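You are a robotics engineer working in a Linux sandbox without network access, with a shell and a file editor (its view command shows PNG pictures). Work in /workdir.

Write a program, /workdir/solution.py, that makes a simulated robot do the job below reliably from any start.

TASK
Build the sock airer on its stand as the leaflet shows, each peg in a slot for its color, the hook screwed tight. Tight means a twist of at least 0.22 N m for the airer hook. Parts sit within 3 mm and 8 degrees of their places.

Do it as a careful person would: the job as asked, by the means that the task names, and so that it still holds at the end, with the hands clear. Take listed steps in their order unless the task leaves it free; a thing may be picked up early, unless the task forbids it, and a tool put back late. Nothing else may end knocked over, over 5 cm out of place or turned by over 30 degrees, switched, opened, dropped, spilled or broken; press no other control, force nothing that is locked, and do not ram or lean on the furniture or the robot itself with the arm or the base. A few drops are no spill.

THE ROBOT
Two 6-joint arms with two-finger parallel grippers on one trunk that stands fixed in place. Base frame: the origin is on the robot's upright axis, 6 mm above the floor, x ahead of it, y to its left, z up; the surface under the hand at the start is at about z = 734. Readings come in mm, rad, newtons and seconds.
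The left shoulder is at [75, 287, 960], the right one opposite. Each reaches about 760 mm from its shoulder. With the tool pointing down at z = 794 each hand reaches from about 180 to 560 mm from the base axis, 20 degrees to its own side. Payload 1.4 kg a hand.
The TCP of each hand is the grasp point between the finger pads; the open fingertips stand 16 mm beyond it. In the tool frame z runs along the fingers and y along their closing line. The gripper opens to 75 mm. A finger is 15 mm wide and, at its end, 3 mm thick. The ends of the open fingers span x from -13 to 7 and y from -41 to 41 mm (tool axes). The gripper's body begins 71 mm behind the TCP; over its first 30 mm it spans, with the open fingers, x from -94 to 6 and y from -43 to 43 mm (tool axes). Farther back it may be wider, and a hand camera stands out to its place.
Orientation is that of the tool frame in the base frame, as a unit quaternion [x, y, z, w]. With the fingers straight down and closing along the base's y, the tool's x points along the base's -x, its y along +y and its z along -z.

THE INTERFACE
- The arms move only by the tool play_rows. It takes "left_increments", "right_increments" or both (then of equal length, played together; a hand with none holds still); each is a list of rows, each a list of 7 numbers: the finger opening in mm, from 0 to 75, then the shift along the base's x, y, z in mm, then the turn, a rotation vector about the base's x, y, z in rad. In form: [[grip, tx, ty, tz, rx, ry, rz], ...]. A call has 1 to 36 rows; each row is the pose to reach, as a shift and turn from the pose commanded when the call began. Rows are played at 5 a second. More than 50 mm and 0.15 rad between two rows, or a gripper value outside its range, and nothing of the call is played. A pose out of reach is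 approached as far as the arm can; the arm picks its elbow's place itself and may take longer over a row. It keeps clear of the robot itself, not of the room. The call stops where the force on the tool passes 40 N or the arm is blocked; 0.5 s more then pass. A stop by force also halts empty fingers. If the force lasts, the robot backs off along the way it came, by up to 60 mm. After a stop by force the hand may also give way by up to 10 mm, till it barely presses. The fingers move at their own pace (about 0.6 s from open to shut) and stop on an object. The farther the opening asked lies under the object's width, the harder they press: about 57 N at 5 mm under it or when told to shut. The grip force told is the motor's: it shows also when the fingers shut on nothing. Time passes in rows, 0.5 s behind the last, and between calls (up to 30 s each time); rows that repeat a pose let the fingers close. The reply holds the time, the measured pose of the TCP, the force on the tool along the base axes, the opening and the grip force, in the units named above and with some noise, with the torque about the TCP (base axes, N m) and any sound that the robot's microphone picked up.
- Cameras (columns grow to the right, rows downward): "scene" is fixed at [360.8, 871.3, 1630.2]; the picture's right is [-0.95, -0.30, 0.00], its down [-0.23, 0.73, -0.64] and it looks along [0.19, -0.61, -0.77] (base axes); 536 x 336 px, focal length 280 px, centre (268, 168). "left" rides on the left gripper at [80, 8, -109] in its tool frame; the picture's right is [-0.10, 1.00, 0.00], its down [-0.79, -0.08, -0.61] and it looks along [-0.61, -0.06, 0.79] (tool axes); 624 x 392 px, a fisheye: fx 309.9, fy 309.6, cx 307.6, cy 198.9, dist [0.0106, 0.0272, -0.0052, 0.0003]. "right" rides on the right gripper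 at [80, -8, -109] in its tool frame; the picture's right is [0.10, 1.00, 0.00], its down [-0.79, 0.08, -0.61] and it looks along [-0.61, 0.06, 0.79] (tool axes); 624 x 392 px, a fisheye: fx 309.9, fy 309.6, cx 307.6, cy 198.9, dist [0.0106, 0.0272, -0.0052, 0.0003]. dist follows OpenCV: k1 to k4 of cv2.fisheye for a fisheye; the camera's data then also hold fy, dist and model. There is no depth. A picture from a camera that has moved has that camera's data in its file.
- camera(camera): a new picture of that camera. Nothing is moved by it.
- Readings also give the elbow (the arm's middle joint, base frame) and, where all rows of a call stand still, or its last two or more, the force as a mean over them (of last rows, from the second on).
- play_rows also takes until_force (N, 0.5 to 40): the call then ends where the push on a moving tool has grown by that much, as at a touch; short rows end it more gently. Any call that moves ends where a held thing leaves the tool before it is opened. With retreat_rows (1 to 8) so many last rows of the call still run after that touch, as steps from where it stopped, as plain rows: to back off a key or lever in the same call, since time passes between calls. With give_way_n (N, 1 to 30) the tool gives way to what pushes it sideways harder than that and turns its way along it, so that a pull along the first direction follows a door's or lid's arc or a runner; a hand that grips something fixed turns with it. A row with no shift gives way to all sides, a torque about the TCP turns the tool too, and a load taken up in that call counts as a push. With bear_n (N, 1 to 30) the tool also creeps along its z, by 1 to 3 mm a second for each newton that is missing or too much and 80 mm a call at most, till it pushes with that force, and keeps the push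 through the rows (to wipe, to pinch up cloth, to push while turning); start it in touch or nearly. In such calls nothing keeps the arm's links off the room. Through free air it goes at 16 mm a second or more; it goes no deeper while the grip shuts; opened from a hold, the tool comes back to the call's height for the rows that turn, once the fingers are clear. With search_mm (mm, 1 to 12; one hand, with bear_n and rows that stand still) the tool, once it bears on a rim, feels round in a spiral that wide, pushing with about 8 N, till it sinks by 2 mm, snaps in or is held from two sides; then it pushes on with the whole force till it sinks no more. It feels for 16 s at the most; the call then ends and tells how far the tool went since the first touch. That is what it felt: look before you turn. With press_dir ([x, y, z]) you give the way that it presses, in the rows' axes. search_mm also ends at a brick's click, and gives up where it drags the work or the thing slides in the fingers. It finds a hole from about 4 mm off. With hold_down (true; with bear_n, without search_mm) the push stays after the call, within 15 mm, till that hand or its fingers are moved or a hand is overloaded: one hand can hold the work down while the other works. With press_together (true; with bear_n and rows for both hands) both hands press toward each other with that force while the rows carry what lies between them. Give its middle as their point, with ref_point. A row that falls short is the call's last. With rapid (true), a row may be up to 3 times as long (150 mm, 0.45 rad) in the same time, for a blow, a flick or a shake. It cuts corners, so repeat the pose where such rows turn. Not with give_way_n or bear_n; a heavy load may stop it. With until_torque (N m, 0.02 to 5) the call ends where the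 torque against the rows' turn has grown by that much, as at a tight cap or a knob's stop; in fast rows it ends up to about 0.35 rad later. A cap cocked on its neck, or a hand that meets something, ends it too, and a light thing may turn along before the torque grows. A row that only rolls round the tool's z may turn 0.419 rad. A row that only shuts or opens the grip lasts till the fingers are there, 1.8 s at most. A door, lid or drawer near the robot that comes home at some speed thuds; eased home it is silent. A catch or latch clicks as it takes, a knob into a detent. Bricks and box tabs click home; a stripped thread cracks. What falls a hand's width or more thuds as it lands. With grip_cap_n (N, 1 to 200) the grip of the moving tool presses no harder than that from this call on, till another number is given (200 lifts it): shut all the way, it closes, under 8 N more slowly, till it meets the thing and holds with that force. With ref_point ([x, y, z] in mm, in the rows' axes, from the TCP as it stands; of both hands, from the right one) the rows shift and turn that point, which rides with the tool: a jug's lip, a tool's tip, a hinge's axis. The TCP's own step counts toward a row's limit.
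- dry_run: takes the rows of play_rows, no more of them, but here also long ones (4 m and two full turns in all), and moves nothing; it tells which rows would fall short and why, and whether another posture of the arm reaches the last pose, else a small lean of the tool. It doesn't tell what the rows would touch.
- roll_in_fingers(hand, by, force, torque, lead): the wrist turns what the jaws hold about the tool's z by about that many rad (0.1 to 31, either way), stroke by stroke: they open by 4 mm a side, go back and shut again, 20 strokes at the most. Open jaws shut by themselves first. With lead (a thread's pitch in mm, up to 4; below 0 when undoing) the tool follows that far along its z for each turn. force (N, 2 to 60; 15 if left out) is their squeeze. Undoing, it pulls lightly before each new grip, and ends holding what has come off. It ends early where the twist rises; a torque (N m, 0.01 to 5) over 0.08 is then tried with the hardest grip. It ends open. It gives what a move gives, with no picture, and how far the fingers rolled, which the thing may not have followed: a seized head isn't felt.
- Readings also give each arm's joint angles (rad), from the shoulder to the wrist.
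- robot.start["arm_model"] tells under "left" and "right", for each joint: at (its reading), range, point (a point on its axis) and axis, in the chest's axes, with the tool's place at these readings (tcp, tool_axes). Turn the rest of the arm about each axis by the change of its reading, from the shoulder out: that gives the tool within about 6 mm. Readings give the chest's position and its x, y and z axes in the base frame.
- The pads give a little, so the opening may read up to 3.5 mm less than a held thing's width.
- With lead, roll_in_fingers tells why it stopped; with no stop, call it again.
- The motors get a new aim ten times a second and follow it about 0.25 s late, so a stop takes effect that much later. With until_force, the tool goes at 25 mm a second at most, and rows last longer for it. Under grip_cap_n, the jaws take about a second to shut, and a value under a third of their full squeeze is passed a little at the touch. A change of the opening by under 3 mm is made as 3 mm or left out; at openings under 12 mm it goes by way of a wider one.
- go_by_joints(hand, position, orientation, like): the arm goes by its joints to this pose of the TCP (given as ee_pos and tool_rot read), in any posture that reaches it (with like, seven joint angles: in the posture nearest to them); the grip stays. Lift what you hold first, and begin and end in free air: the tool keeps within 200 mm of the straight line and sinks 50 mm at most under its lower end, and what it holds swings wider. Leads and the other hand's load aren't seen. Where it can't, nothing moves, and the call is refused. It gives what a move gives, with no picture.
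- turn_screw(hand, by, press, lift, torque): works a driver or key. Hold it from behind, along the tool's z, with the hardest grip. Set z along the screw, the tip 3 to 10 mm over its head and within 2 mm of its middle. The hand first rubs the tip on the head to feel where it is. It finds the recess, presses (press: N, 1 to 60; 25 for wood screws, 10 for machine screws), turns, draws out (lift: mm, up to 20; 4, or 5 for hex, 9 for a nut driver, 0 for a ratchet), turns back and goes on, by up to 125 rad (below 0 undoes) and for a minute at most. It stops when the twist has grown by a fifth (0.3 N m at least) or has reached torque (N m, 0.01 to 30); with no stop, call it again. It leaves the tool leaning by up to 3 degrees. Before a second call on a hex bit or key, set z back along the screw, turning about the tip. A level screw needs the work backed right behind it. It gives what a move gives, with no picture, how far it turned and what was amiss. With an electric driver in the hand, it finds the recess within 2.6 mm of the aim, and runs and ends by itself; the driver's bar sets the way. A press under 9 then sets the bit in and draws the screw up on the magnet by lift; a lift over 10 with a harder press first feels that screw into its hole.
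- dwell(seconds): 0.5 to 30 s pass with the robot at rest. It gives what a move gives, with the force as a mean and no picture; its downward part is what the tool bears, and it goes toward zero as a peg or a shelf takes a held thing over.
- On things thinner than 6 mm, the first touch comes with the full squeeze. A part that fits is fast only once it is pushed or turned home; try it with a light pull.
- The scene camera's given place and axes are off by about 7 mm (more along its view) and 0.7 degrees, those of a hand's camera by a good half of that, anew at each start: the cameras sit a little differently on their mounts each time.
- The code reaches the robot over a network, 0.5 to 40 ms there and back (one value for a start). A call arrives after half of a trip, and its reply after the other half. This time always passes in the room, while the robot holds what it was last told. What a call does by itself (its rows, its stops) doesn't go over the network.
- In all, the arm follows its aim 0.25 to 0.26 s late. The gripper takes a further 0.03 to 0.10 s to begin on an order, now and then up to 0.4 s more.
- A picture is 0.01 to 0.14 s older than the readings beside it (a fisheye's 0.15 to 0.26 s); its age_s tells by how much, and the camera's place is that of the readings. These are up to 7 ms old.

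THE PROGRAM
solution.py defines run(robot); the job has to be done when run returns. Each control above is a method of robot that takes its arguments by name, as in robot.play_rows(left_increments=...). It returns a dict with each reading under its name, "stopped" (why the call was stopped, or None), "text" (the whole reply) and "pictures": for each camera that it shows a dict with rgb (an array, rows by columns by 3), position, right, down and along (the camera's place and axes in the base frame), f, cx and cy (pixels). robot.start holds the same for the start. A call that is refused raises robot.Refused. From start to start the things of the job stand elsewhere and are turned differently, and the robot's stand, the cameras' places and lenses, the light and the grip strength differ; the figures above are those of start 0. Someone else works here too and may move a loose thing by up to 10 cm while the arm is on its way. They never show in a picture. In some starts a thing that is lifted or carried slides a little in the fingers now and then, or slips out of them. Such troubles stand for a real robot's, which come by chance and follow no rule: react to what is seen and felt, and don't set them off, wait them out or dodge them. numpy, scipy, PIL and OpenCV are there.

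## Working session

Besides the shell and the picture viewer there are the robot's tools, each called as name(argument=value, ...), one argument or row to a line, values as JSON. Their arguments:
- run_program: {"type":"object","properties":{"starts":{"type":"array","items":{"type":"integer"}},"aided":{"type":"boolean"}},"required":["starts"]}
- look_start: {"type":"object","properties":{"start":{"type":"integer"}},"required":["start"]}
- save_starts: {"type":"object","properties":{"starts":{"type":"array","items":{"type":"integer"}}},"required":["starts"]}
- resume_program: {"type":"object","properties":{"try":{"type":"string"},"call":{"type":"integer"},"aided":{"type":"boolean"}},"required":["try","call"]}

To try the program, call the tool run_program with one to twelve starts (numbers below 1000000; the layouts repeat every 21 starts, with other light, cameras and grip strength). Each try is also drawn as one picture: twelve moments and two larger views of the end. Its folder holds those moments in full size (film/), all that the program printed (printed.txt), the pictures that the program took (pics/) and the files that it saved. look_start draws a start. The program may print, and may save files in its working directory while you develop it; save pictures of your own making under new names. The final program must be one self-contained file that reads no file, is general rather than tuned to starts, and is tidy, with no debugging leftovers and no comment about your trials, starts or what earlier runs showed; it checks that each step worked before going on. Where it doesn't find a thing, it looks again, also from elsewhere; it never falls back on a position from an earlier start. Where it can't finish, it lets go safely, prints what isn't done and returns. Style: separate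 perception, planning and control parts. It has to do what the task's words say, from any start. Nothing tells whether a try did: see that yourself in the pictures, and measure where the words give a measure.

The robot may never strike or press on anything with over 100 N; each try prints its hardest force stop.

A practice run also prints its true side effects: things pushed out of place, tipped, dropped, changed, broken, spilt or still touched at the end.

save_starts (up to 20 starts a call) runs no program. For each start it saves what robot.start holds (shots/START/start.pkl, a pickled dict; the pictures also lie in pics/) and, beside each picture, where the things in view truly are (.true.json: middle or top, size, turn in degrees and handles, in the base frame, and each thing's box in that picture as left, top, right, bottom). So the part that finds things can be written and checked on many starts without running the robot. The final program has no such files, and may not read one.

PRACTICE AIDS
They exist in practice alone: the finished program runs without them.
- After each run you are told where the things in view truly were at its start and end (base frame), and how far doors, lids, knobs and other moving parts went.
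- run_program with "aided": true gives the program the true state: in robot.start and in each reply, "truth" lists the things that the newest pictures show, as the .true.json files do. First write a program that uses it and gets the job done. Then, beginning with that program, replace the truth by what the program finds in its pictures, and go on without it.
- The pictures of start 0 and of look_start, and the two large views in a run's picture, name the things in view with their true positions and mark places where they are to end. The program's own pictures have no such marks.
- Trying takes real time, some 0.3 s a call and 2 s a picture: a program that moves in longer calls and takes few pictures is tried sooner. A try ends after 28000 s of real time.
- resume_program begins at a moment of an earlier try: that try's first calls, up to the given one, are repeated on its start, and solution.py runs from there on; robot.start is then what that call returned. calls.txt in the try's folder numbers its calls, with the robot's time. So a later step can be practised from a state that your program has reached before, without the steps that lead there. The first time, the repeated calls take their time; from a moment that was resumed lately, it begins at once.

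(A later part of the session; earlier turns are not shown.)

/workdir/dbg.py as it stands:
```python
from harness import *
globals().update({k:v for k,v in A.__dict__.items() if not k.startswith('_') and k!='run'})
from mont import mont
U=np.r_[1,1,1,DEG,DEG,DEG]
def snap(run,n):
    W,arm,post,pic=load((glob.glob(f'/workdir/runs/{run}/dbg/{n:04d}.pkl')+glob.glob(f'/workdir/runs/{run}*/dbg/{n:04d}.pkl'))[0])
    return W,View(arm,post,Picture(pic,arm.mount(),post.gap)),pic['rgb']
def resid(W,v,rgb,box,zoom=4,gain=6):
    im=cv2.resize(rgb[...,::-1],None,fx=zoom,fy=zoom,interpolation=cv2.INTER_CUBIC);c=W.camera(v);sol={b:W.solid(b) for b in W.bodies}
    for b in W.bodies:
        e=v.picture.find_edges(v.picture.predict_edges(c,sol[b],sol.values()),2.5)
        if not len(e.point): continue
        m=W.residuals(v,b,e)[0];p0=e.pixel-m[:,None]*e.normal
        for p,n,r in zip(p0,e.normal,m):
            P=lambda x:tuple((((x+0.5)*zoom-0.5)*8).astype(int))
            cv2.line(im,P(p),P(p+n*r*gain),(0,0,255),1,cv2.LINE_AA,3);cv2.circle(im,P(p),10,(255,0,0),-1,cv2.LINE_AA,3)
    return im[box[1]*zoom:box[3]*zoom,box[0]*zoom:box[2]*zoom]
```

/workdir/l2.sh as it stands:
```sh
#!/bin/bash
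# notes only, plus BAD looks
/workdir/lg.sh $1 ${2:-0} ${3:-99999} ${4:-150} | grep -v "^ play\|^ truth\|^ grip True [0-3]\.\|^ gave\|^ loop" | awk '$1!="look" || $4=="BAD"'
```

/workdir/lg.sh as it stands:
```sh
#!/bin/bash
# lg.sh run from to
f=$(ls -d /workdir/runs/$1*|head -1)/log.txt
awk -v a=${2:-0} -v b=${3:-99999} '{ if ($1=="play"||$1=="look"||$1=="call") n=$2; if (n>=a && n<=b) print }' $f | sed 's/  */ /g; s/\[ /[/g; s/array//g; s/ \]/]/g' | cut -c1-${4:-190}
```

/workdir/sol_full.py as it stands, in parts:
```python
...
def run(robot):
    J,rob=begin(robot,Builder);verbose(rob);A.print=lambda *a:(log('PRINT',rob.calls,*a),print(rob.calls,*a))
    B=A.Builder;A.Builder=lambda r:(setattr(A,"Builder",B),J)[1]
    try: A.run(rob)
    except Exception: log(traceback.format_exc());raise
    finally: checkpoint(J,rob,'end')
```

run_program(
  starts=[5,7,9,11,14,16,3,18],
  aided=true,
)

```text
start 5: the program ran to its end; ended at 1727 s after 957 calls; force stops 1, the hardest at 40 N; side effects: none; picture: runs/044_start5/film.png
truly, at the start (base frame, mm): airer spine middle [483.0, 338.0, 764.0], turned -19.0 degrees; cross bar middle [513.0, 459.0, 745.0], turned 174.0 degrees; cross bar middle [516.0, 529.0, 745.0], turned -6.0 degrees; cross bar middle [589.0, 662.0, 745.0], turned -154.0 degrees; cover strip middle [736.0, -174.0, 744.0], turned 127.0 degrees; red hanging peg middle [488.0, -189.0, 785.0], turned -91.0 degrees; red hanging peg middle [381.0, -129.0, 785.0], turned -91.0 degrees; yellow hanging peg middle [329.0, -70.0, 785.0], turned -91.0 degrees; yellow hanging peg middle [327.0, -186.0, 785.0], turned -91.0 degrees; yellow hanging peg middle [380.0, -245.0, 785.0], turned -91.0 degrees; yellow hanging peg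 middle [436.0, -72.0, 785.0], turned -91.0 degrees; yellow hanging peg middle [434.0, -188.0, 785.0], turned -91.0 degrees; yellow hanging peg middle [487.0, -246.0, 785.0], turned -91.0 degrees; blue hanging peg middle [328.0, -128.0, 785.0], turned -91.0 degrees; blue hanging peg middle [326.0, -244.0, 785.0], turned -91.0 degrees; blue hanging peg middle [382.0, -71.0, 785.0], turned -91.0 degrees
truly, at the end (base frame, mm): airer spine middle [492.0, 165.0, 845.0], turned -91.0 degrees; cross bar middle [490.0, 58.0, 841.0], turned 179.0 degrees; cross bar middle [492.0, 165.0, 841.0], turned -1.0 degrees; cross bar middle [495.0, 273.0, 841.0], turned 179.0 degrees; cover strip middle [492.0, 165.0, 853.0], turned -91.0 degrees; red hanging peg middle [489.0, 7.0, 810.0], turned -90.0 degrees; red hanging peg middle [496.0, 323.0, 810.0], turned -91.0 degrees; yellow hanging peg middle [557.0, 164.0, 823.0], turned -2.0 degrees; yellow hanging peg middle [560.0, 271.0, 823.0], turned -1.0 degrees; yellow hanging peg middle [431.0, 274.0, 823.0], turned -1.0 degrees; yellow hanging peg middle [556.0, 57.0, 823.0], turned -1.0 degrees; yellow hanging peg middle [428.0, 167.0, 823.0], turned -2.0 degrees; yellow hanging peg middle [426.0, 59.0, 823.0], turned 180.0 degrees; blue hanging peg middle [618.0, 270.0, 823.0], turned -1.0 degrees; blue hanging peg middle [614.0, 56.0, 823.0], turned -1.0 degrees; blue hanging peg middle [369.0, 169.0, 823.0], turned -1.0 degrees
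59 Done: looking round
94 Trying again: the hook did not stay where it was put
128 Done: clearing the site
156 Done: the spine on the stand
239 Done: the cross bars
281 Done: the cover strip
423 Done: the hook screwed tight
634 Done: the yellow pegs
870 Done: the blue pegs
941 Done: the red pegs
956 Done: every peg seen in its slot

start 7: the program ran to its end; ended at 2231 s after 1325 calls; force stops 0; side effects: none; picture: runs/044_start7/film.png
truly, at the start (base frame, mm): airer spine middle [460.0, 252.0, 763.0], turned 21.0 degrees; cross bar middle [453.0, 462.0, 746.0], turned 7.0 degrees; cross bar middle [447.0, 518.0, 746.0], turned 6.0 degrees; cross bar middle [372.0, 585.0, 746.0], turned 6.0 degrees; cover strip middle [616.0, -83.0, 745.0], turned 118.0 degrees; red hanging peg middle [520.0, -200.0, 781.0], turned -84.0 degrees; red hanging peg middle [419.0, -159.0, 781.0], turned -84.0 degrees; yellow hanging peg middle [366.0, -113.0, 781.0], turned -84.0 degrees; yellow hanging peg middle [377.0, -216.0, 781.0], turned -84.0 degrees; yellow hanging peg middle [431.0, -262.0, 781.0], turned -84.0 degrees; yellow hanging peg middle [461.0, -102.0, 781.0], turned -84.0 degrees; yellow hanging peg middle [473.0, -205.0, 781.0], turned -84.0 degrees; yellow hanging peg middle [526.0, -251.0, 781.0], turned -84.0 degrees; blue hanging peg middle [372.0, -165.0, 781.0], turned -84.0 degrees; blue hanging peg middle [383.0, -267.0, 781.0], turned -84.0 degrees; blue hanging peg middle [413.0, -108.0, 781.0], turned -84.0 degrees
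truly, at the end (base frame, mm): airer spine middle [489.0, 149.0, 835.0], turned 96.0 degrees; cross bar middle [488.0, 149.0, 831.0], turned 5.0 degrees; cross bar middle [479.0, 245.0, 831.0], turned 5.0 degrees; cross bar middle [500.0, 54.0, 831.0], turned 6.0 degrees; cover strip middle [489.0, 149.0, 842.0], turned 96.0 degrees; red hanging peg middle [473.0, 290.0, 804.0], turned -83.0 degrees; red hanging peg middle [504.0, 8.0, 804.0], turned -84.0 degrees; yellow hanging peg middle [546.0, 154.0, 816.0], turned 5.0 degrees; yellow hanging peg middle [536.0, 250.0, 816.0], turned 5.0 degrees; yellow hanging peg middle [443.0, 48.0, 815.0], turned 6.0 degrees; yellow hanging peg middle [557.0, 60.0, 815.0], turned 7.0 degrees; yellow hanging peg middle [432.0, 143.0, 815.0], turned -174.0 degrees; yellow hanging peg middle [422.0, 240.0, 815.0], turned -176.0 degrees; blue hanging peg middle [598.0, 159.0, 815.0], turned 6.0 degrees; blue hanging peg middle [390.0, 43.0, 815.0], turned 6.0 degrees; blue hanging peg middle [589.0, 255.0, 815.0], turned 6.0 degrees
60 Done: looking round
111 Trying again: the hook does not go into its place
146 Trying again: the hook does not go into its place
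184 Trying again: the hook does not go into its place
224 Trying again: the hook does not go into its place
263 Trying again: the hook does not go into its place
278 Trying again: the hook did not stay where it was put
362 Done: clearing the site
399 Done: the spine on the stand
485 Done: the cross bars
520 Done: the cover strip
700 Done: the hook screwed tight
949 Done: the yellow pegs
1178 Done: the blue pegs
1311 Done: the red pegs
1324 Done: every peg seen in its slot

start 9: the program ran to its end; ended at 1784 s after 989 calls; force stops 0; side effects: none; picture: runs/044_start9/film.png
truly, at the start (base frame, mm): airer spine middle [621.0, 117.0, 768.0], turned 111.0 degrees; cross bar middle [433.0, 367.0, 750.0], turned 10.0 degrees; cross bar middle [516.0, 445.0, 750.0], turned 0.0 degrees; cross bar middle [531.0, 587.0, 750.0], turned 13.0 degrees; cover strip middle [666.0, -334.0, 749.0], turned 26.0 degrees; red hanging peg middle [469.0, -263.0, 789.0], turned -92.0 degrees; red hanging peg middle [366.0, -203.0, 789.0], turned -92.0 degrees; yellow hanging peg middle [315.0, -145.0, 789.0], turned -92.0 degrees; yellow hanging peg middle [312.0, -258.0, 789.0], turned -92.0 degrees; yellow hanging peg middle [362.0, -316.0, 789.0], turned -92.0 degrees; yellow hanging peg middle [420.0, -148.0, 789.0], turned -92.0 degrees; yellow hanging peg middle [416.0, -262.0, 789.0], turned -92.0 degrees; yellow hanging peg middle [467.0, -320.0, 789.0], turned -92.0 degrees; blue hanging peg middle [313.0, -202.0, 789.0], turned -92.0 degrees; blue hanging peg middle [310.0, -315.0, 789.0], turned -92.0 degrees; blue hanging peg middle [368.0, -147.0, 789.0], turned -92.0 degrees
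truly, at the end (base frame, mm): airer spine middle [481.0, 89.0, 847.0], turned 88.0 degrees; cross bar middle [477.0, -15.0, 843.0], turned -4.0 degrees; cross bar middle [485.0, 194.0, 843.0], turned -4.0 degrees; cross bar middle [482.0, 90.0, 843.0], turned -2.0 degrees; cover strip middle [481.0, 90.0, 855.0], turned 88.0 degrees; red hanging peg middle [476.0, -66.0, 813.0], turned 87.0 degrees; red hanging peg middle [487.0, 244.0, 813.0], turned -92.0 degrees; yellow hanging peg middle [545.0, 87.0, 826.0], turned -3.0 degrees; yellow hanging peg middle [419.0, 92.0, 826.0], turned -2.0 degrees; yellow hanging peg middle [414.0, -11.0, 825.0], turned 176.0 degrees; yellow hanging peg middle [548.0, 189.0, 826.0], turned -5.0 degrees; yellow hanging peg middle [422.0, 199.0, 825.0], turned -4.0 degrees; yellow hanging peg middle [541.0, -20.0, 826.0], turned -4.0 degrees; blue hanging peg middle [602.0, 85.0, 825.0], turned -2.0 degrees; blue hanging peg middle [361.0, 94.0, 826.0], turned -3.0 degrees; blue hanging peg middle [605.0, 186.0, 825.0], turned -5.0 degrees
61 Done: looking round
93 Done: clearing the site
123 Done: the spine on the stand
219 Done: the cross bars
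254 Done: the cover strip
410 Done: the hook screwed tight
642 Done: the yellow pegs
899 Done: the blue pegs
975 Done: the red pegs
988 Done: every peg seen in its slot

start 11: the program ran to its end; ended at 1921 s after 1033 calls; force stops 0; side effects: none; picture: runs/044_start11/film.png
truly, at the start (base frame, mm): airer spine middle [466.0, 274.0, 759.0], turned -8.0 degrees; cross bar middle [343.0, 35.0, 743.0], turned -116.0 degrees; cross bar middle [528.0, 367.0, 743.0], turned 172.0 degrees; cross bar middle [658.0, 412.0, 743.0], turned -10.0 degrees; cover strip middle [548.0, -249.0, 742.0], turned -108.0 degrees; red hanging peg middle [435.0, -313.0, 777.0], turned -96.0 degrees; red hanging peg middle [347.0, -252.0, 777.0], turned -96.0 degrees; yellow hanging peg middle [306.0, -197.0, 777.0], turned -96.0 degrees; yellow hanging peg middle [295.0, -298.0, 777.0], turned -96.0 degrees; yellow hanging peg middle [336.0, -353.0, 777.0], turned -96.0 degrees; yellow hanging peg middle [399.0, -207.0, 777.0], turned -96.0 degrees; yellow hanging peg middle [388.0, -308.0, 777.0], turned -96.0 degrees; yellow hanging peg middle [429.0, -363.0, 777.0], turned -96.0 degrees; blue hanging peg middle [300.0, -247.0, 777.0], turned -96.0 degrees; blue hanging peg middle [289.0, -348.0, 777.0], turned -96.0 degrees; blue hanging peg middle [353.0, -202.0, 777.0], turned -96.0 degrees
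truly, at the end (base frame, mm): airer spine middle [482.0, 34.0, 829.0], turned -96.0 degrees; cross bar middle [472.0, -59.0, 826.0], turned 174.0 degrees; cross bar middle [482.0, 34.0, 826.0], turned 172.0 degrees; cross bar middle [492.0, 128.0, 826.0], turned -5.0 degrees; cover strip middle [482.0, 34.0, 836.0], turned -96.0 degrees; red hanging peg middle [466.0, -103.0, 799.0], turned -96.0 degrees; red hanging peg middle [497.0, 172.0, 799.0], turned -95.0 degrees; yellow hanging peg middle [538.0, 26.0, 810.0], turned -8.0 degrees; yellow hanging peg middle [549.0, 123.0, 811.0], turned -6.0 degrees; yellow hanging peg middle [426.0, 41.0, 810.0], turned -7.0 degrees; yellow hanging peg middle [436.0, 133.0, 811.0], turned -5.0 degrees; yellow hanging peg middle [416.0, -53.0, 810.0], turned -6.0 degrees; yellow hanging peg middle [528.0, -65.0, 810.0], turned -6.0 degrees; blue hanging peg middle [589.0, 20.0, 811.0], turned -8.0 degrees; blue hanging peg middle [376.0, 48.0, 810.0], turned -7.0 degrees; blue hanging peg middle [600.0, 118.0, 810.0], turned -5.0 degrees
60 Done: looking round
111 Done: clearing the site
143 Done: the spine on the stand
246 Done: the cross bars
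276 Done: the cover strip
506 Done: the hook screwed tight
720 Done: the yellow pegs
948 Done: the blue pegs
1017 Done: the red pegs
1032 Done: every peg seen in its slot

start 14: the program ran to its end; ended at 340 s after 203 calls; force stops 0; side effects: none; picture: runs/044_start14/film.png
truly, at the start (base frame, mm): airer spine middle [572.0, 232.0, 768.0], turned -165.0 degrees; cross bar middle [573.0, 351.0, 750.0], turned -8.0 degrees; cross bar middle [554.0, 486.0, 750.0], turned -1.0 degrees; cross bar middle [660.0, 583.0, 750.0], turned 170.0 degrees; cover strip middle [522.0, -463.0, 749.0], turned -11.0 degrees; red hanging peg middle [569.0, -269.0, 788.0], turned -90.0 degrees; red hanging peg middle [466.0, -213.0, 788.0], turned -90.0 degrees; yellow hanging peg middle [415.0, -157.0, 788.0], turned -90.0 degrees; yellow hanging peg middle [415.0, -268.0, 788.0], turned -90.0 degrees; yellow hanging peg middle [466.0, -324.0, 788.0], turned -90.0 degrees; yellow hanging peg middle [518.0, -158.0, 788.0], turned -90.0 degrees; yellow hanging peg middle [517.0, -268.0, 788.0], turned -90.0 degrees; yellow hanging peg middle [568.0, -324.0, 788.0], turned -90.0 degrees; blue hanging peg middle [415.0, -213.0, 788.0], turned -90.0 degrees; blue hanging peg middle [415.0, -324.0, 788.0], turned -90.0 degrees; blue hanging peg middle [466.0, -158.0, 788.0], turned -90.0 degrees
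truly, at the end (base frame, mm): airer spine middle [572.0, 232.0, 768.0], turned -165.0 degrees; cross bar middle [573.0, 351.0, 750.0], turned -8.0 degrees; cross bar middle [554.0, 486.0, 750.0], turned -1.0 degrees; cross bar middle [660.0, 583.0, 750.0], turned 170.0 degrees; cover strip middle [522.0, -463.0, 749.0], turned -11.0 degrees; red hanging peg middle [569.0, -269.0, 788.0], turned -90.0 degrees; red hanging peg middle [466.0, -213.0, 788.0], turned -90.0 degrees; yellow hanging peg middle [415.0, -157.0, 788.0], turned -90.0 degrees; yellow hanging peg middle [415.0, -268.0, 788.0], turned -90.0 degrees; yellow hanging peg middle [466.0, -324.0, 788.0], turned -90.0 degrees; yellow hanging peg middle [518.0, -158.0, 788.0], turned -90.0 degrees; yellow hanging peg middle [517.0, -268.0, 788.0], turned -90.0 degrees; yellow hanging peg middle [568.0, -324.0, 788.0], turned -90.0 degrees; blue hanging peg middle [415.0, -213.0, 788.0], turned -90.0 degrees; blue hanging peg middle [415.0, -324.0, 788.0], turned -90.0 degrees; blue hanging peg middle [466.0, -158.0, 788.0], turned -90.0 degrees
68 Trying again: the stand is not in sight
135 Trying again: the stand is not in sight
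202 Trying again: the stand is not in sight
202 Not done, as the stand is not in sight: looking round, clearing the site, the spine on the stand, the cross bars, the cover strip, the hook screwed tight, the yellow pegs, the blue pegs, the red pegs, every peg seen in its slot

start 16: the program ran to its end; ended at 2635 s after 1429 calls; force stops 0; side effects: none; picture: runs/044_start16/film.png
truly, at the start (base frame, mm): airer spine middle [576.0, 228.0, 768.0], turned 175.0 degrees; cross bar middle [632.0, 325.0, 751.0], turned -6.0 degrees; cross bar middle [596.0, 403.0, 751.0], turned -2.0 degrees; cross bar middle [624.0, 557.0, 751.0], turned -17.0 degrees; cover strip middle [643.0, -210.0, 751.0], turned -99.0 degrees; red hanging peg middle [546.0, -296.0, 787.0], turned -95.0 degrees; red hanging peg middle [455.0, -236.0, 787.0], turned -95.0 degrees; yellow hanging peg middle [412.0, -180.0, 787.0], turned -95.0 degrees; yellow hanging peg middle [402.0, -283.0, 787.0], turned -95.0 degrees; yellow hanging peg middle [445.0, -339.0, 787.0], turned -95.0 degrees; yellow hanging peg middle [507.0, -188.0, 787.0], turned -95.0 degrees; yellow hanging peg middle [498.0, -292.0, 787.0], turned -95.0 degrees; yellow hanging peg middle [541.0, -348.0, 787.0], turned -95.0 degrees; blue hanging peg middle [407.0, -231.0, 787.0], turned -95.0 degrees; blue hanging peg middle [397.0, -335.0, 787.0], turned -95.0 degrees; blue hanging peg middle [459.0, -184.0, 787.0], turned -95.0 degrees
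truly, at the end (base frame, mm): airer spine middle [585.0, 53.0, 840.0], turned -95.0 degrees; cross bar middle [595.0, 149.0, 837.0], turned -8.0 degrees; cross bar middle [586.0, 53.0, 837.0], turned -6.0 degrees; cross bar middle [577.0, -43.0, 837.0], turned -3.0 degrees; cover strip middle [585.0, 54.0, 848.0], turned -95.0 degrees; red hanging peg middle [572.0, -89.0, 810.0], turned -93.0 degrees; red hanging peg middle [599.0, 195.0, 809.0], turned -95.0 degrees; yellow hanging peg middle [653.0, 141.0, 821.0], turned -8.0 degrees; yellow hanging peg middle [635.0, -46.0, 821.0], turned 178.0 degrees; yellow hanging peg middle [519.0, -40.0, 821.0], turned -2.0 degrees; yellow hanging peg middle [538.0, 156.0, 821.0], turned -8.0 degrees; yellow hanging peg middle [528.0, 58.0, 821.0], turned 176.0 degrees; yellow hanging peg middle [643.0, 47.0, 821.0], turned -7.0 degrees; blue hanging peg middle [696.0, 42.0, 821.0], turned -6.0 degrees; blue hanging peg middle [705.0, 134.0, 821.0], turned -7.0 degrees; blue hanging peg middle [476.0, 64.0, 821.0], turned 176.0 degrees
60 Done: looking round
168 Done: clearing the site
228 Done: the spine on the stand
320 Trying again: the cross bar slipped out of the fingers
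355 Done: the cross bars
388 Done: the cover strip
652 Done: the hook screwed tight
652 Leaving a slot for later: no hand gets the peg to its place
869 Done: the yellow pegs
1199 Done: the blue pegs
1304 Done: the red pegs
1428 Done: every peg seen in its slot

start 3: the program ran to its end; ended at 1083 s after 616 calls; force stops 1, the hardest at 48 N; side effects: none; picture: runs/044_start3/film.png
truly, at the start (base frame, mm): airer spine middle [178.0, 646.0, 766.0], turned -173.0 degrees; cross bar middle [42.0, 712.0, 749.0], turned 43.0 degrees; cross bar middle [-3.0, 787.0, 749.0], turned 50.0 degrees; cover strip middle [493.0, 300.0, 748.0], turned 125.0 degrees; red hanging peg middle [472.0, 239.0, 786.0], turned -48.0 degrees; red hanging peg middle [361.0, 211.0, 786.0], turned -48.0 degrees; yellow hanging peg middle [287.0, 218.0, 786.0], turned -48.0 degrees; yellow hanging peg middle [360.0, 137.0, 786.0], turned -48.0 degrees; yellow hanging peg middle [434.0, 131.0, 786.0], turned -48.0 degrees; yellow hanging peg middle [362.0, 286.0, 786.0], turned -48.0 degrees; yellow hanging peg middle [435.0, 205.0, 786.0], turned -48.0 degrees; yellow hanging peg middle [508.0, 199.0, 786.0], turned -48.0 degrees; blue hanging peg middle [324.0, 178.0, 786.0], turned -48.0 degrees; blue hanging peg middle [397.0, 97.0, 786.0], turned -48.0 degrees; blue hanging peg middle [324.0, 252.0, 786.0], turned -48.0 degrees; blue hanging peg middle [397.0, 171.0, 786.0], turned -48.0 degrees
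truly, at the end (base frame, mm): airer spine middle [239.0, 502.0, 842.0], turned 132.0 degrees; cross bar middle [53.0, 723.0, 749.0], turned 49.0 degrees; cross bar middle [10.0, 774.0, 749.0], turned 51.0 degrees; cross bar middle [-42.0, 796.0, 749.0], turned 40.0 degrees; cover strip middle [573.0, 119.0, 748.0], turned -143.0 degrees; red hanging peg middle [472.0, 239.0, 786.0], turned -48.0 degrees; red hanging peg middle [361.0, 211.0, 786.0], turned -48.0 degrees; yellow hanging peg middle [287.0, 218.0, 786.0], turned -48.0 degrees; yellow hanging peg middle [360.0, 137.0, 786.0], turned -48.0 degrees; yellow hanging peg middle [434.0, 131.0, 786.0], turned -48.0 degrees; yellow hanging peg middle [362.0, 286.0, 786.0], turned -48.0 degrees; yellow hanging peg middle [435.0, 205.0, 786.0], turned -48.0 degrees; yellow hanging peg middle [508.0, 199.0, 786.0], turned -48.0 degrees; blue hanging peg middle [324.0, 178.0, 786.0], turned -48.0 degrees; blue hanging peg middle [397.0, 97.0, 786.0], turned -48.0 degrees; blue hanging peg middle [324.0, 252.0, 786.0], turned -48.0 degrees
53 Done: looking round
110 Trying again: the left arm fell short
187 Done: clearing the site
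223 Done: the spine on the stand
256 Trying again: the cross bar did not stay where it was put
440 Trying again: stopped in row 5 (left hand): the force on the tool passed its limit at 48 N (the readings are from after the stop) (hand on the robot's body); the commanded pose is now the measured one
496 Trying again: the cross bar did not stay where it was put
530 Trying again: the place for the cross bar is not in sight
535 Trying again: the place for the cross bar is not in sight
540 Trying again: the place for the cross bar is not in sight
545 Trying again: the place for the cross bar is not in sight
583 Trying again: the place for the cross bar is not in sight
588 Trying again: the place for the cross bar is not in sight
593 Trying again: the place for the cross bar is not in sight
598 Trying again: the place for the cross bar is not in sight
599 Not done, as the place for the cross bar is not in sight: the cross bars, the cover strip, the hook screwed tight, the yellow pegs, the blue pegs, the red pegs, every peg seen in its slot

start 18: the program ran to its end; ended at 1968 s after 1121 calls; force stops 0; side effects: none; picture: runs/044_start18/film.png
truly, at the start (base frame, mm): airer spine middle [475.0, 361.0, 768.0], turned -1.0 degrees; cross bar middle [475.0, 407.0, 750.0], turned -2.0 degrees; cross bar middle [509.0, 489.0, 750.0], turned -15.0 degrees; cross bar middle [496.0, 239.0, 750.0], turned 23.0 degrees; cover strip middle [591.0, 26.0, 749.0], turned -88.0 degrees; red hanging peg middle [467.0, -242.0, 788.0], turned -92.0 degrees; red hanging peg middle [367.0, -184.0, 788.0], turned -92.0 degrees; yellow hanging peg middle [319.0, -127.0, 788.0], turned -92.0 degrees; yellow hanging peg middle [315.0, -237.0, 788.0],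 turned -92.0 degrees; yellow hanging peg middle [363.0, -293.0, 788.0], turned -92.0 degrees; yellow hanging peg middle [420.0, -131.0, 788.0], turned -92.0 degrees; yellow hanging peg middle [416.0, -240.0, 788.0], turned -92.0 degrees; yellow hanging peg middle [465.0, -297.0, 788.0], turned -92.0 degrees; blue hanging peg middle [317.0, -182.0, 788.0], turned -92.0 degrees; blue hanging peg middle [313.0, -291.0, 788.0], turned -92.0 degrees; blue hanging peg middle [369.0, -129.0, 788.0], turned -92.0 degrees
truly, at the end (base frame, mm): airer spine middle [484.0, 109.0, 844.0], turned -92.0 degrees; cross bar middle [484.0, 110.0, 840.0], turned -2.0 degrees; cross bar middle [487.0, 211.0, 840.0], turned -3.0 degrees; cross bar middle [480.0, 8.0, 840.0], turned 1.0 degrees; cover strip middle [483.0, 110.0, 851.0], turned -92.0 degrees; red hanging peg middle [488.0, 259.0, 811.0], turned -92.0 degrees; red hanging peg middle [478.0, -40.0, 812.0], turned -90.0 degrees; yellow hanging peg middle [545.0, 107.0, 824.0], turned -2.0 degrees; yellow hanging peg middle [549.0, 208.0, 824.0], turned -2.0 degrees; yellow hanging peg middle [419.0, 7.0, 823.0], turned 1.0 degrees; yellow hanging peg middle [541.0, 8.0, 823.0], turned 1.0 degrees; yellow hanging peg middle [423.0, 111.0, 823.0], turned -180.0 degrees; yellow hanging peg middle [427.0, 214.0, 823.0], turned 177.0 degrees; blue hanging peg middle [600.0, 106.0, 823.0], turned -2.0 degrees; blue hanging peg middle [368.0, 114.0, 823.0], turned -180.0 degrees; blue hanging peg middle [604.0, 205.0, 823.0], turned -2.0 degrees
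60 Done: looking round
113 Trying again: the hook does not go into its place
195 Done: clearing the site
228 Done: the spine on the stand
319 Done: the cross bars
351 Done: the cover strip
511 Done: the hook screwed tight
754 Done: the yellow pegs
1005 Done: the blue pegs
1107 Done: the red pegs
1120 Done: every peg seen in its slot
```

```bash
cd /workdir; python3 t71.py 044_start5 044_start7 044_start9 044_start11 044_start16 044_start18 | cut -c1-200; echo; ./l2.sh 044_start7 60 150 220; echo; ./l2.sh 044_start5 60 128 220;  grep -h "stopped in" runs/044_start5/log.txt | cut -c1-260
```

```text
470 [('start5', 667, np.float64(32.0), 3), ('start9', 682, np.float64(38.4), 3), ('start16', 807, np.float64(39.0), 2), ('start16', 900, np.float64(39.0), 3), ('start16', 1060, np.float64(37.0), 3), (

PRINT 60 Done: looking round
route hook 7.3 [('left', '54', 'w28', ([4.1, -12.2, 17.]), ([324.3, 282.4, 743.7]), np.float64(1.3729994646030623)), ('left', '8', 'w28', ([-1.4, 0.8, 19.2]), ([489. , 150.8, 853.5]), 0.0)]
 grip True 10.4 px [7.8 0.6 -1.5 -0.3 30.5 0.4]
left 8.4 off [-2.5 -0.4 7.8 -0.2 0.6 -0.3]
left 7.9 off [-1.9 -0.6 7.6 -0.2 0.4 -0.1]
left 7.9 off [-3.1 -0.9 7.7 -0.3 0.7 -0.3]
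left 7.7 off [-1.3 0.1 7.6 0.1 0.5 0.]
PRINT 111 Trying again: the hook does not go into its place
route hook 5.2 [('left', '23', 'w27', ([2.7, -8.9, 16.2]), ([336.5, 368.8, 742.]), np.float64(0.255757986672336)), ('left', '8', 'w28', ([1.6, -0. , 19.2]), ([489.3, 151. , 853.5]), 0.0)]
left 8.9 off [-2.3 -1.6 9.5 -0.8 0.2 0.3]
left 9.8 off [-2.3 -1.1 9.7 -0.3 0.3 -0.]
left 9.5 off [-1.5 -0.3 9.5 -0.4 0.1 -0.]
left 9.3 off [-1.6 -0.4 9.7 -0.1 0. -0.2]
PRINT 146 Trying again: the hook does not go into its place
route hook 5.1 [('left', '23', 'w27', ([2.7, -8.9, 16.2]), ([345. , 357.5, 740.]), np.float64(0.01848081757591459)), ('left', '8', 'w28', ([-1.4, 0.8, 19.2]), ([489.3, 151. , 853.5]), 0.0)]

 grip True 11.5 px [3.3 -0.1 5.5 -0.3 21.1 0.1]
left 2.9 off [2.3 0.3 2.8 -0.2 -1. 0.1]
PRINT 94 Trying again: the hook did not stay where it was put
route hook 0.8 [('left', '12', 'w31', ([-2. , 1.2, 19.4]), ([494.1, 165.3, 867.7]), 0.0)]
route cross bar 1.4 [('left', '16', 'w30', ([-37.1, 0. , 18.6]), ([495.9, 272.1, 835.6]), 0.0)]
route cross bar 1.4 [('left', '16', 'w30', ([44. , 0. , 18.6]), ([495.9, 272.1, 835.6]), 0.0)]
route cross bar 1.5 [('left', '40', 'w30', ([-36.5, 0. , 17.7]), ([495.9, 272.1, 835.6]), 0.0)]
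route cover strip inf []
route cover strip 3.7 [('right', '48', 'w30', ([41. , 0. , 16.8]), ([494.1, 165.3, 848.5]), 0.0)]
push [721. -128.3 740.7] [-35.9 -60.1 0.] right
shoved [-15. -22.9 0.1 0.1 -0.1 -19.1]
route cover strip 2.6 [('right', '48', 'w30', ([69.2, 0. , 16.8]), ([494.1, 165.3, 848.5]), 0.0)]
route hook 0.8 [('left', '12', 'w31', ([-2. , 1.2, 19.4]), ([494.1, 165.3, 867.7]), 0.0)]
route cross bar 1.4 [('left', '16', 'w30', ([-37.1, 0. , 18.6]), ([495.9, 272.1, 835.6]), 0.0)]
route cross bar 1.4 [('left', '16', 'w30', ([44.1, 0. , 18.6]), ([495.9, 272.1, 835.6]), 0.0)]
route cross bar 1.5 [('left', '40', 'w30', ([-36.5, 0. , 17.7]), ([495.9, 272.1, 835.6]), 0.0)]
route cover strip 2.6 [('right', '48', 'w30', ([69.2, 0. , 16.8]), ([494.1, 165.3, 848.5]), 0.0)]
PRINT 128 Done: clearing the site
route spine 0.8 [('left', '8', 'w30', ([1.5, 0. , 18.2]), ([494. , 165.3, 820.7]), 0.0)]
  call 415 play_rows stopped in row 35 (left hand): the torque grew by the amount asked; the commanded pose is now the measured one stopped in row 35 (left hand): the torque grew by the amount asked; the commanded pose is now the measured one
  call 589 play_rows stopped in row 7 (left hand): the force on the tool passed its limit at 40 N (the readings are from after the stop); the commanded pose is now the measured one stopped in row 7 (left hand): the force on the tool passed its limit at 40 N (t
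```

```bash
cd /workdir && ./lg.sh 044_start7 60 90 200 | cut -c1-170; ls runs/044_start7/dbg | grep jpg | head -30 | tr '\n' ' '; ./l2.sh 044_start18 60 150 200; cat jm.py
```

```text
 look 60 r 0.89 
 truth cover[-1.3 0.5 -0.4] spine[-0.6 0.8 -0.6] cross[-0.5 0.3 -0.3] cross[0.1 1.3 -0.2] cross[-0.2 0.5 -0.2] hook[-0.4 3.3 -0.5] rackpegs[-0.2 1.6 -0.2]
PRINT 60 Done: looking round
route hook 7.3 [('left', '54', 'w28', ([4.1, -12.2, 17.]), ([324.3, 282.4, 743.7]), np.float64(1.3729994646030623)), ('left', '8', 'w28', ([-1.4, 0.8, 19.2]), ([489. , 15
 play 61 30 12.8s tool [175.5 -535.1 1024.9] f [-0.4 -0. 2.] tw 0.03/-0.00 F [-0.4 0.7 -1.] gap 75.0 
 play 62 34 38.2s tool [421.1 101.4 799.2] f [0.8 0.1 -0.3] tw -0.13/-0.00 F [-0.1 -0.5 1.] gap 40.0 
 look 63 l 0.91 hook:44/0.80/25/0.80 d1.4
 truth cover[-1.3 0.5 -0.4] spine[-0.6 0.9 -0.6] cross[-0.4 0.4 -0.3] cross[0.2 1.5 -0.2] cross[-0.1 0.6 -0.1] hook[-1.2 3.1 -1.] rackpegs[-0.2 1.6 -0.2]
 play 64 3 1.4s tool [415.7 102.3 777.6] f [2.5 -0.1 -3.3] tw -0.08/-0.03 F [-0.6 0.5 1.] gap 40.0 
 play 65 1 0.8s tool [417.9 102.6 776.8] f [1.8 0. -2.8] tw -0.05/-0.00 F [-0.9 -0.8 0.4] gap 40.0 
 play 66 2 0.9s tool [420.3 103.3 767.3] f [0.5 -0.1 -0.6] tw 0.01/0.05 F [1.4 -1.8 -0.1] gap 40.0 
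 look 67 l 0.86 hook:45/0.56/27/0.48 d1.7
 truth cover[-1.3 0.4 -0.3] spine[-0.6 0.9 -0.6] cross[-0.4 0.5 -0.3] cross[0.3 1.6 -0.2] cross[-0.1 0.7 -0.2] hook[-0.4 2.5 -0.8] rackpegs[-0.3 1.6 -0.2]
 play 68 1 1.3s tool [420.1 104.1 764.6] f [0.3 -0.2 -0.6] tw 0.10/0.03 F [-0.3 0. 0.4] gap 40.0 
 play 69 1 0.8s tool [420.3 103.7 764.6] f [0.2 -0.2 -0.6] tw 0.11/0.02 F [0. 0.1 1.4] gap 40.0 
 play 70 1 0.7s tool [420.3 103.6 764.6] f [0.2 -0.3 -0.7] tw 0.18/-0.02 F [-0.1 -0.4 0.5] gap 40.0 
 play 71 1 0.7s tool [421. 102.7 765.1] f [-0.3 -0.2 -0.1] tw 0.09/0.01 F [-0.5 -0.2 -0.5] gap 40.0 
 play 72 3 1.4s tool [421. 102.6 765.1] f [-0.2 -0.2 -0.3] tw 0.11/-0.02 F [-0.2 -0.3 0.1] gap 26.6 
 play 73 4 1.3s tool [424.6 99.8 791.8] f [-0.5 -0. 1.1] tw -0.00/0.03 F [0.4 0.3 0.] gap 26.6 
 look 74 l 0.92 
 truth cover[-1.3 0.4 -0.3] spine[-0.5 1. -0.6] cross[-0.4 0.5 -0.3] cross[0.3 1.6 -0.2] cross[-0. 0.7 -0.2] hook*[0. 1.9 -1.8] rackpegs[-0.3 1.6 -0.3]
 grip True 10.4 px [7.8 0.6 -1.5 -0.3 30.5 0.4]
 play 75 22 11.5s tool [328.4 286.3 785.6] f [0.1 -0.6 -1.3] tw 0.01/-0.03 F [0.6 0.2 0.3] gap 26.4 
 look 76 l 0.85 
 truth cover[-1.2 0.5 -0.3] spine[-0.6 0.9 -0.6] cross[-0.5 0.5 -0.3] cross[0.1 1.6 -0.2] cross[-0.2 0.7 -0.2] hook*[4.2 9. 10.7] rackpegs[-0.4 1.6 -0.3]
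 grip True 1.1 px [0.1 -0.2 0.4 -0.1 -0.2 0.2]
 play 77 2 1.2s tool [323.7 286. 770.3] f [0.2 -0.4 -0.4] tw 0.02/0.09 F [-0.7 1.3 2.3] gap 26.4 
 play 78 1 0.7s tool [324.8 286.3 770.2] f [0.3 -1.2 -3.3] tw 0.03/-0.04 F [-1.7 -1.6 3.3] gap 26.4 
 play 79 1 0.7s tool [325.1 286. 770.1] f [0.3 -1. -2.9] tw 0.04/0.02 F [0. 0. 4.9] gap 26.4 
 play 80 1 0.8s tool [324.1 286.6 770.5] f [0.1 -0.5 -2.2] tw 0.01/-0.02 F [2.3 0.5 -1.4] gap 26.4 
 look 81 l 0.86 
 truth cover[-1.2 0.6 -0.3] spine[-0.7 0.9 -0.6] cross[-0.6 0.4 -0.3] cross[0. 1.4 -0.2] cross[-0.3 0.6 -0.2] hook*[4.6 9.1 9.2] rackpegs[-0.2 1.7 -0.3]
 grip True 0.2 px [0.2 -0.2 0.3 -0.1 -0.2 0.2]
left 8.4 off [-2.5 -0.4 7.8 -0.2 0.6 -0.3]
 play 82 1 0.9s tool [324.4 285.4 769.3] f [0. 0.1 0.1] tw 0.00/-0.02 F [0.2 -0.2 -0.5] gap 26.4 
 play 83 2 1.0s tool [328.8 285.8 785.9] f [0.3 0.6 2.3] tw 0.04/0.01 F [-1.7 -0.2 0.] gap 26.4 
 play 84 2 0.9s tool [327.9 285.8 784.7] f [-0.3 -0.3 -0.9] tw 0.04/-0.02 F [0.3 0.6 -0.3] gap 26.4 
 look 85 l 0.85 
 truth cover[-1.1 0.6 -0.3] spine[-0.7 0.8 -0.6] cross[-0.8 0.4 -0.3] cross[-0.2 1.4 -0.2] cross[-0.4 0.6 -0.2] hook*[4.4 8.5 9.8] rackpegs[-0.1 1.6 -0.3]
 grip True 0.1 px [0.1 -0.2 0.3 -0.1 -0.2 0.2]
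 play 86 2 1.2s tool [325.4 286.1 769.8] f [-0. -0.1 -0.4] tw -0.01/0.02 F [0.4 0.5 0.] gap 26.6 
 play 87 1 0.7s tool [325.8 286.1 769.7] f [0. -0.6 -2.6] tw -0.02/-0.02 F [-0.9 0.8 1.2] gap 26.4 
 play 88 1 0.8s tool [326.4 285.9 769.5] f [0.2 -1. -4.7] tw -0.02/0.06 F [-1. 2.2 4.6] gap 26.4 
 play 89 1 0.7s tool [326.5 285.7 769.6] f [0.2 -1. -4.8] tw 0.01/-0.01 F [-0.2 -1.1 2.9] gap 26.4 
 play 90 1 0.7s tool [326.3 285.7 769.7] f [0.1 -0.1 -1.4] tw 0.01/-0.00 F [0.5 -0.2 0.4] gap 26.4 
0048.jpg 0050.jpg 0052.jpg 0056.jpg 0058.jpg 0060.jpg 0063.jpg 0067.jpg 0074.jpg 0076.jpg 0081.jpg 0085.jpg 0091.jpg 0095.jpg 0100.jpg 0104.jpg 0109.jpg 0113.jpg 0118.jpg 0122.jpg 0126.jpg 0130.jpg 0135.jpg 0139.jpg 0144.jpg 0148.jpg 0153.jpg 0157.jpg 0162.jpg 0166.jpg PRINT 60 Done: looking round
route hook 7.7 [('left', '49', 'w30', ([-2.7, 10.8, 17.7]), ([353.4, 660.6, 746.8]), np.float64(0.9904223017384849)), ('left', '8', 'w30', ([-1.6, 0. , 19.2]), ([482.7, 108.8, 864.6]), 0.0)]
 grip True 7.9 px [5.6 0.4 -3.9 -0.3 20.3 0.2]
 grip True 9.5 px [4.3 0.1 -5. -0. -9.3 0.1]
left 10.8 off [1.6 -2.7 18.2 2.6 8.1 0.1]
left 16.5 off [0.6 -1.4 17.3 -0.8 -1.3 -0.2]
left 16.6 off [0.3 1.9 17.6 -0.3 -0.4 0.1]
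 grip True 8.8 px [-4.4 -0.4 5.5 -0. 8.9 0.]
left 17.5 off [-0.2 0.4 11.1 -4.1 -8.4 0.2]
PRINT 113 Trying again: the hook does not go into its place
route hook 5.4 [('left', '29', 'w28', ([-1.9, 7.7, 14.2]), ([386.5, 626.4, 746.8]), np.float64(0.20615303434058582)), ('left', '8', 'w29', ([-1.4, -0.8, 19.2]), ([482.9, 108.7, 864.6]), 0.0)]
left 11.3 off [-0.2 -1.3 11.8 -0.7 -0.1 0.3]
 grip True 4.5 px [-6. 0.1 6.9 -0.1 -9.3 0.4]
left 10.7 off [-4.6 0.4 2.2 7.2 5.4 -0.3]
seat [-2.6 6.2 1.4 0.5 0.8 -2.7]
route hook 0.8 [('left', '8', 'w29', ([-1.4, 0.8, 19.2]), ([482.9, 108.7, 864.4]), 0.0)]
route cross bar 1.4 [('left', '16', 'w28', ([-38.7, 0. , 18.6]), ([486.5, 209.4, 834.2]), 0.0)]
route cross bar 8.2 [('left', '24', 'w28', ([-5.6, 0. , 18.6]), ([439.2, 679.9, 744.7]), np.float32(1.0817463)), ('left', '16', 'w28', ([-45.9, 0. , 18.6]), ([486.5, 209.4, 834.2]), 0.0)]
# jm.py cols width RUN_startK:n ...   -> v/m.png
import sys,cv2,numpy as np
cols=int(sys.argv[1]);w=int(sys.argv[2]);ims=[];run=None
for a in sys.argv[3:]:
    if ':' in a: run,a=a.split(':')
    im=cv2.imread(f'runs/{run}/dbg/{int(a):04d}.jpg');im=cv2.resize(im,(w,w*im.shape[0]//im.shape[1]),interpolation=cv2.INTER_AREA)
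    cv2.putText(im,f'{run[4:]}:{a}',(5,18),0,0.6,(0,255,255),2);ims.append(im)
while len(ims)%cols: ims.append(ims[0]*0)
cv2.imwrite('v/m.png',np.vstack([np.hstack(ims[i:i+cols]) for i in range(0,len(ims),cols)]))
```

```bash
cd /workdir && cat > jc.py <<'E'
# jc.py cols RUN_startK:n ...  crops about the fingers -> v/m.png
import sys,cv2,numpy as np
cols=int(sys.argv[1]);ims=[];run=None
for a in sys.argv[2:]:
    if ':' in a: run,a=a.split(':')
    im=cv2.imread(f'runs/{run}/dbg/{int(a):04d}.jpg')[200:720,420:820].copy()
    cv2.putText(im,f'{run[4:]}:{a}',(5,18),0,0.6,(0,255,255),2);ims.append(im)
while len(ims)%cols: ims.append(ims[0]*0)
cv2.imwrite('v/m.png',np.vstack([np.hstack(ims[i:i+cols]) for i in range(0,len(ims),cols)]))
E
./lg.sh 044_start18 60 150 200 | grep -A2 look | grep -o "look [0-9]*\|hook\*\[[^]]*\]\|grip.*" | tr '\n' ' ' | cut -c1-1500; echo;  ./lg.sh 044_start5 60 100 200 | grep -o "look [0-9]*\|hook\*\?\[[^]]*\]\|grip.*" | tr '\n' ' '; L=$(ls runs/044_start18/dbg | grep jpg | sed 's/.jpg//' | awk '$1>60' | head -5 | tr '\n' ' '); M=$(ls runs/044_start5/dbg | grep jpg | sed 's/.jpg//' | awk '$1>63' | head -7 | tail -6| tr '\n' ' '); python3 jc.py 4 044_start7:67 74 76 044_start18:$(echo $L | cut -d' ' -f2-) 044_start5:$(echo $M | cut -d' ' -f1-5)
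```

```text
look 60 look 63 look 69 look 75 grip True 7.9 px [5.6 0.4 -3.9 -0.3 20.3 0.2] look 78 grip True 0.9 px [0.1 -0.3 0.2 0. -0.3 -0.1] look 84 grip True 9.5 px [4.3 0.1 -5. -0. -9.3 0.1] look 88 grip True 0.8 px [0.1 0.3 0.1 -0.2 -0. 0.3] look 93 grip True 1.4 px [-0.2 0.8 0. -0.1 0. 0.3] look 97 grip True 0.6 px [-0.3 0.7 -0.1 -0.2 0.1 0.4] look 102 grip True 1.0 px [0. 0.2 0. -0.1 -0. 0.2] look 106 grip True 0.1 px [-0. 0.2 0. -0. 0. 0.] look 111 grip True 8.8 px [-4.4 -0.4 5.5 -0. 8.9 0.] look 115 grip True 0.1 px [-0. -0.1 -0. -0.1 -0. 0.1] look 120 grip True 0.3 px [0.2 -0.1 -0.3 -0.1 -0.1 0.1] look 124 grip True 0.2 px [-0.1 -0.1 0.3 -0.1 -0. 0.1] look 130 grip True 4.5 px [-6. 0.1 6.9 -0.1 -9.3 0.4] look 133 look 135 look 137 look 139 look 144 look 149 grip True 2.1 px [-0.5 -0. -1. -0.1 -0.1 -0.] 

look 63 hook[0.5 0.6 2.1] look 68 hook[0.2 0.6 2.7] look 74 hook*[1. 1.2 1.6] grip True 11.5 px [3.3 -0.1 5.5 -0.3 21.1 0.1] look 77 hook*[-5.4 4.6 5.] grip True 0.4 px [-0. -0. 0.5 -0.1 0.5 0.] look 87 hook*[-4.7 5.3 3.4] grip True 0.3 px [0.2 -0. 0.1 -0.1 0.4 0.] look 90 hook[12.6 -5. 0.7] look 92 look 94 look 96 look 98 look 100 
```

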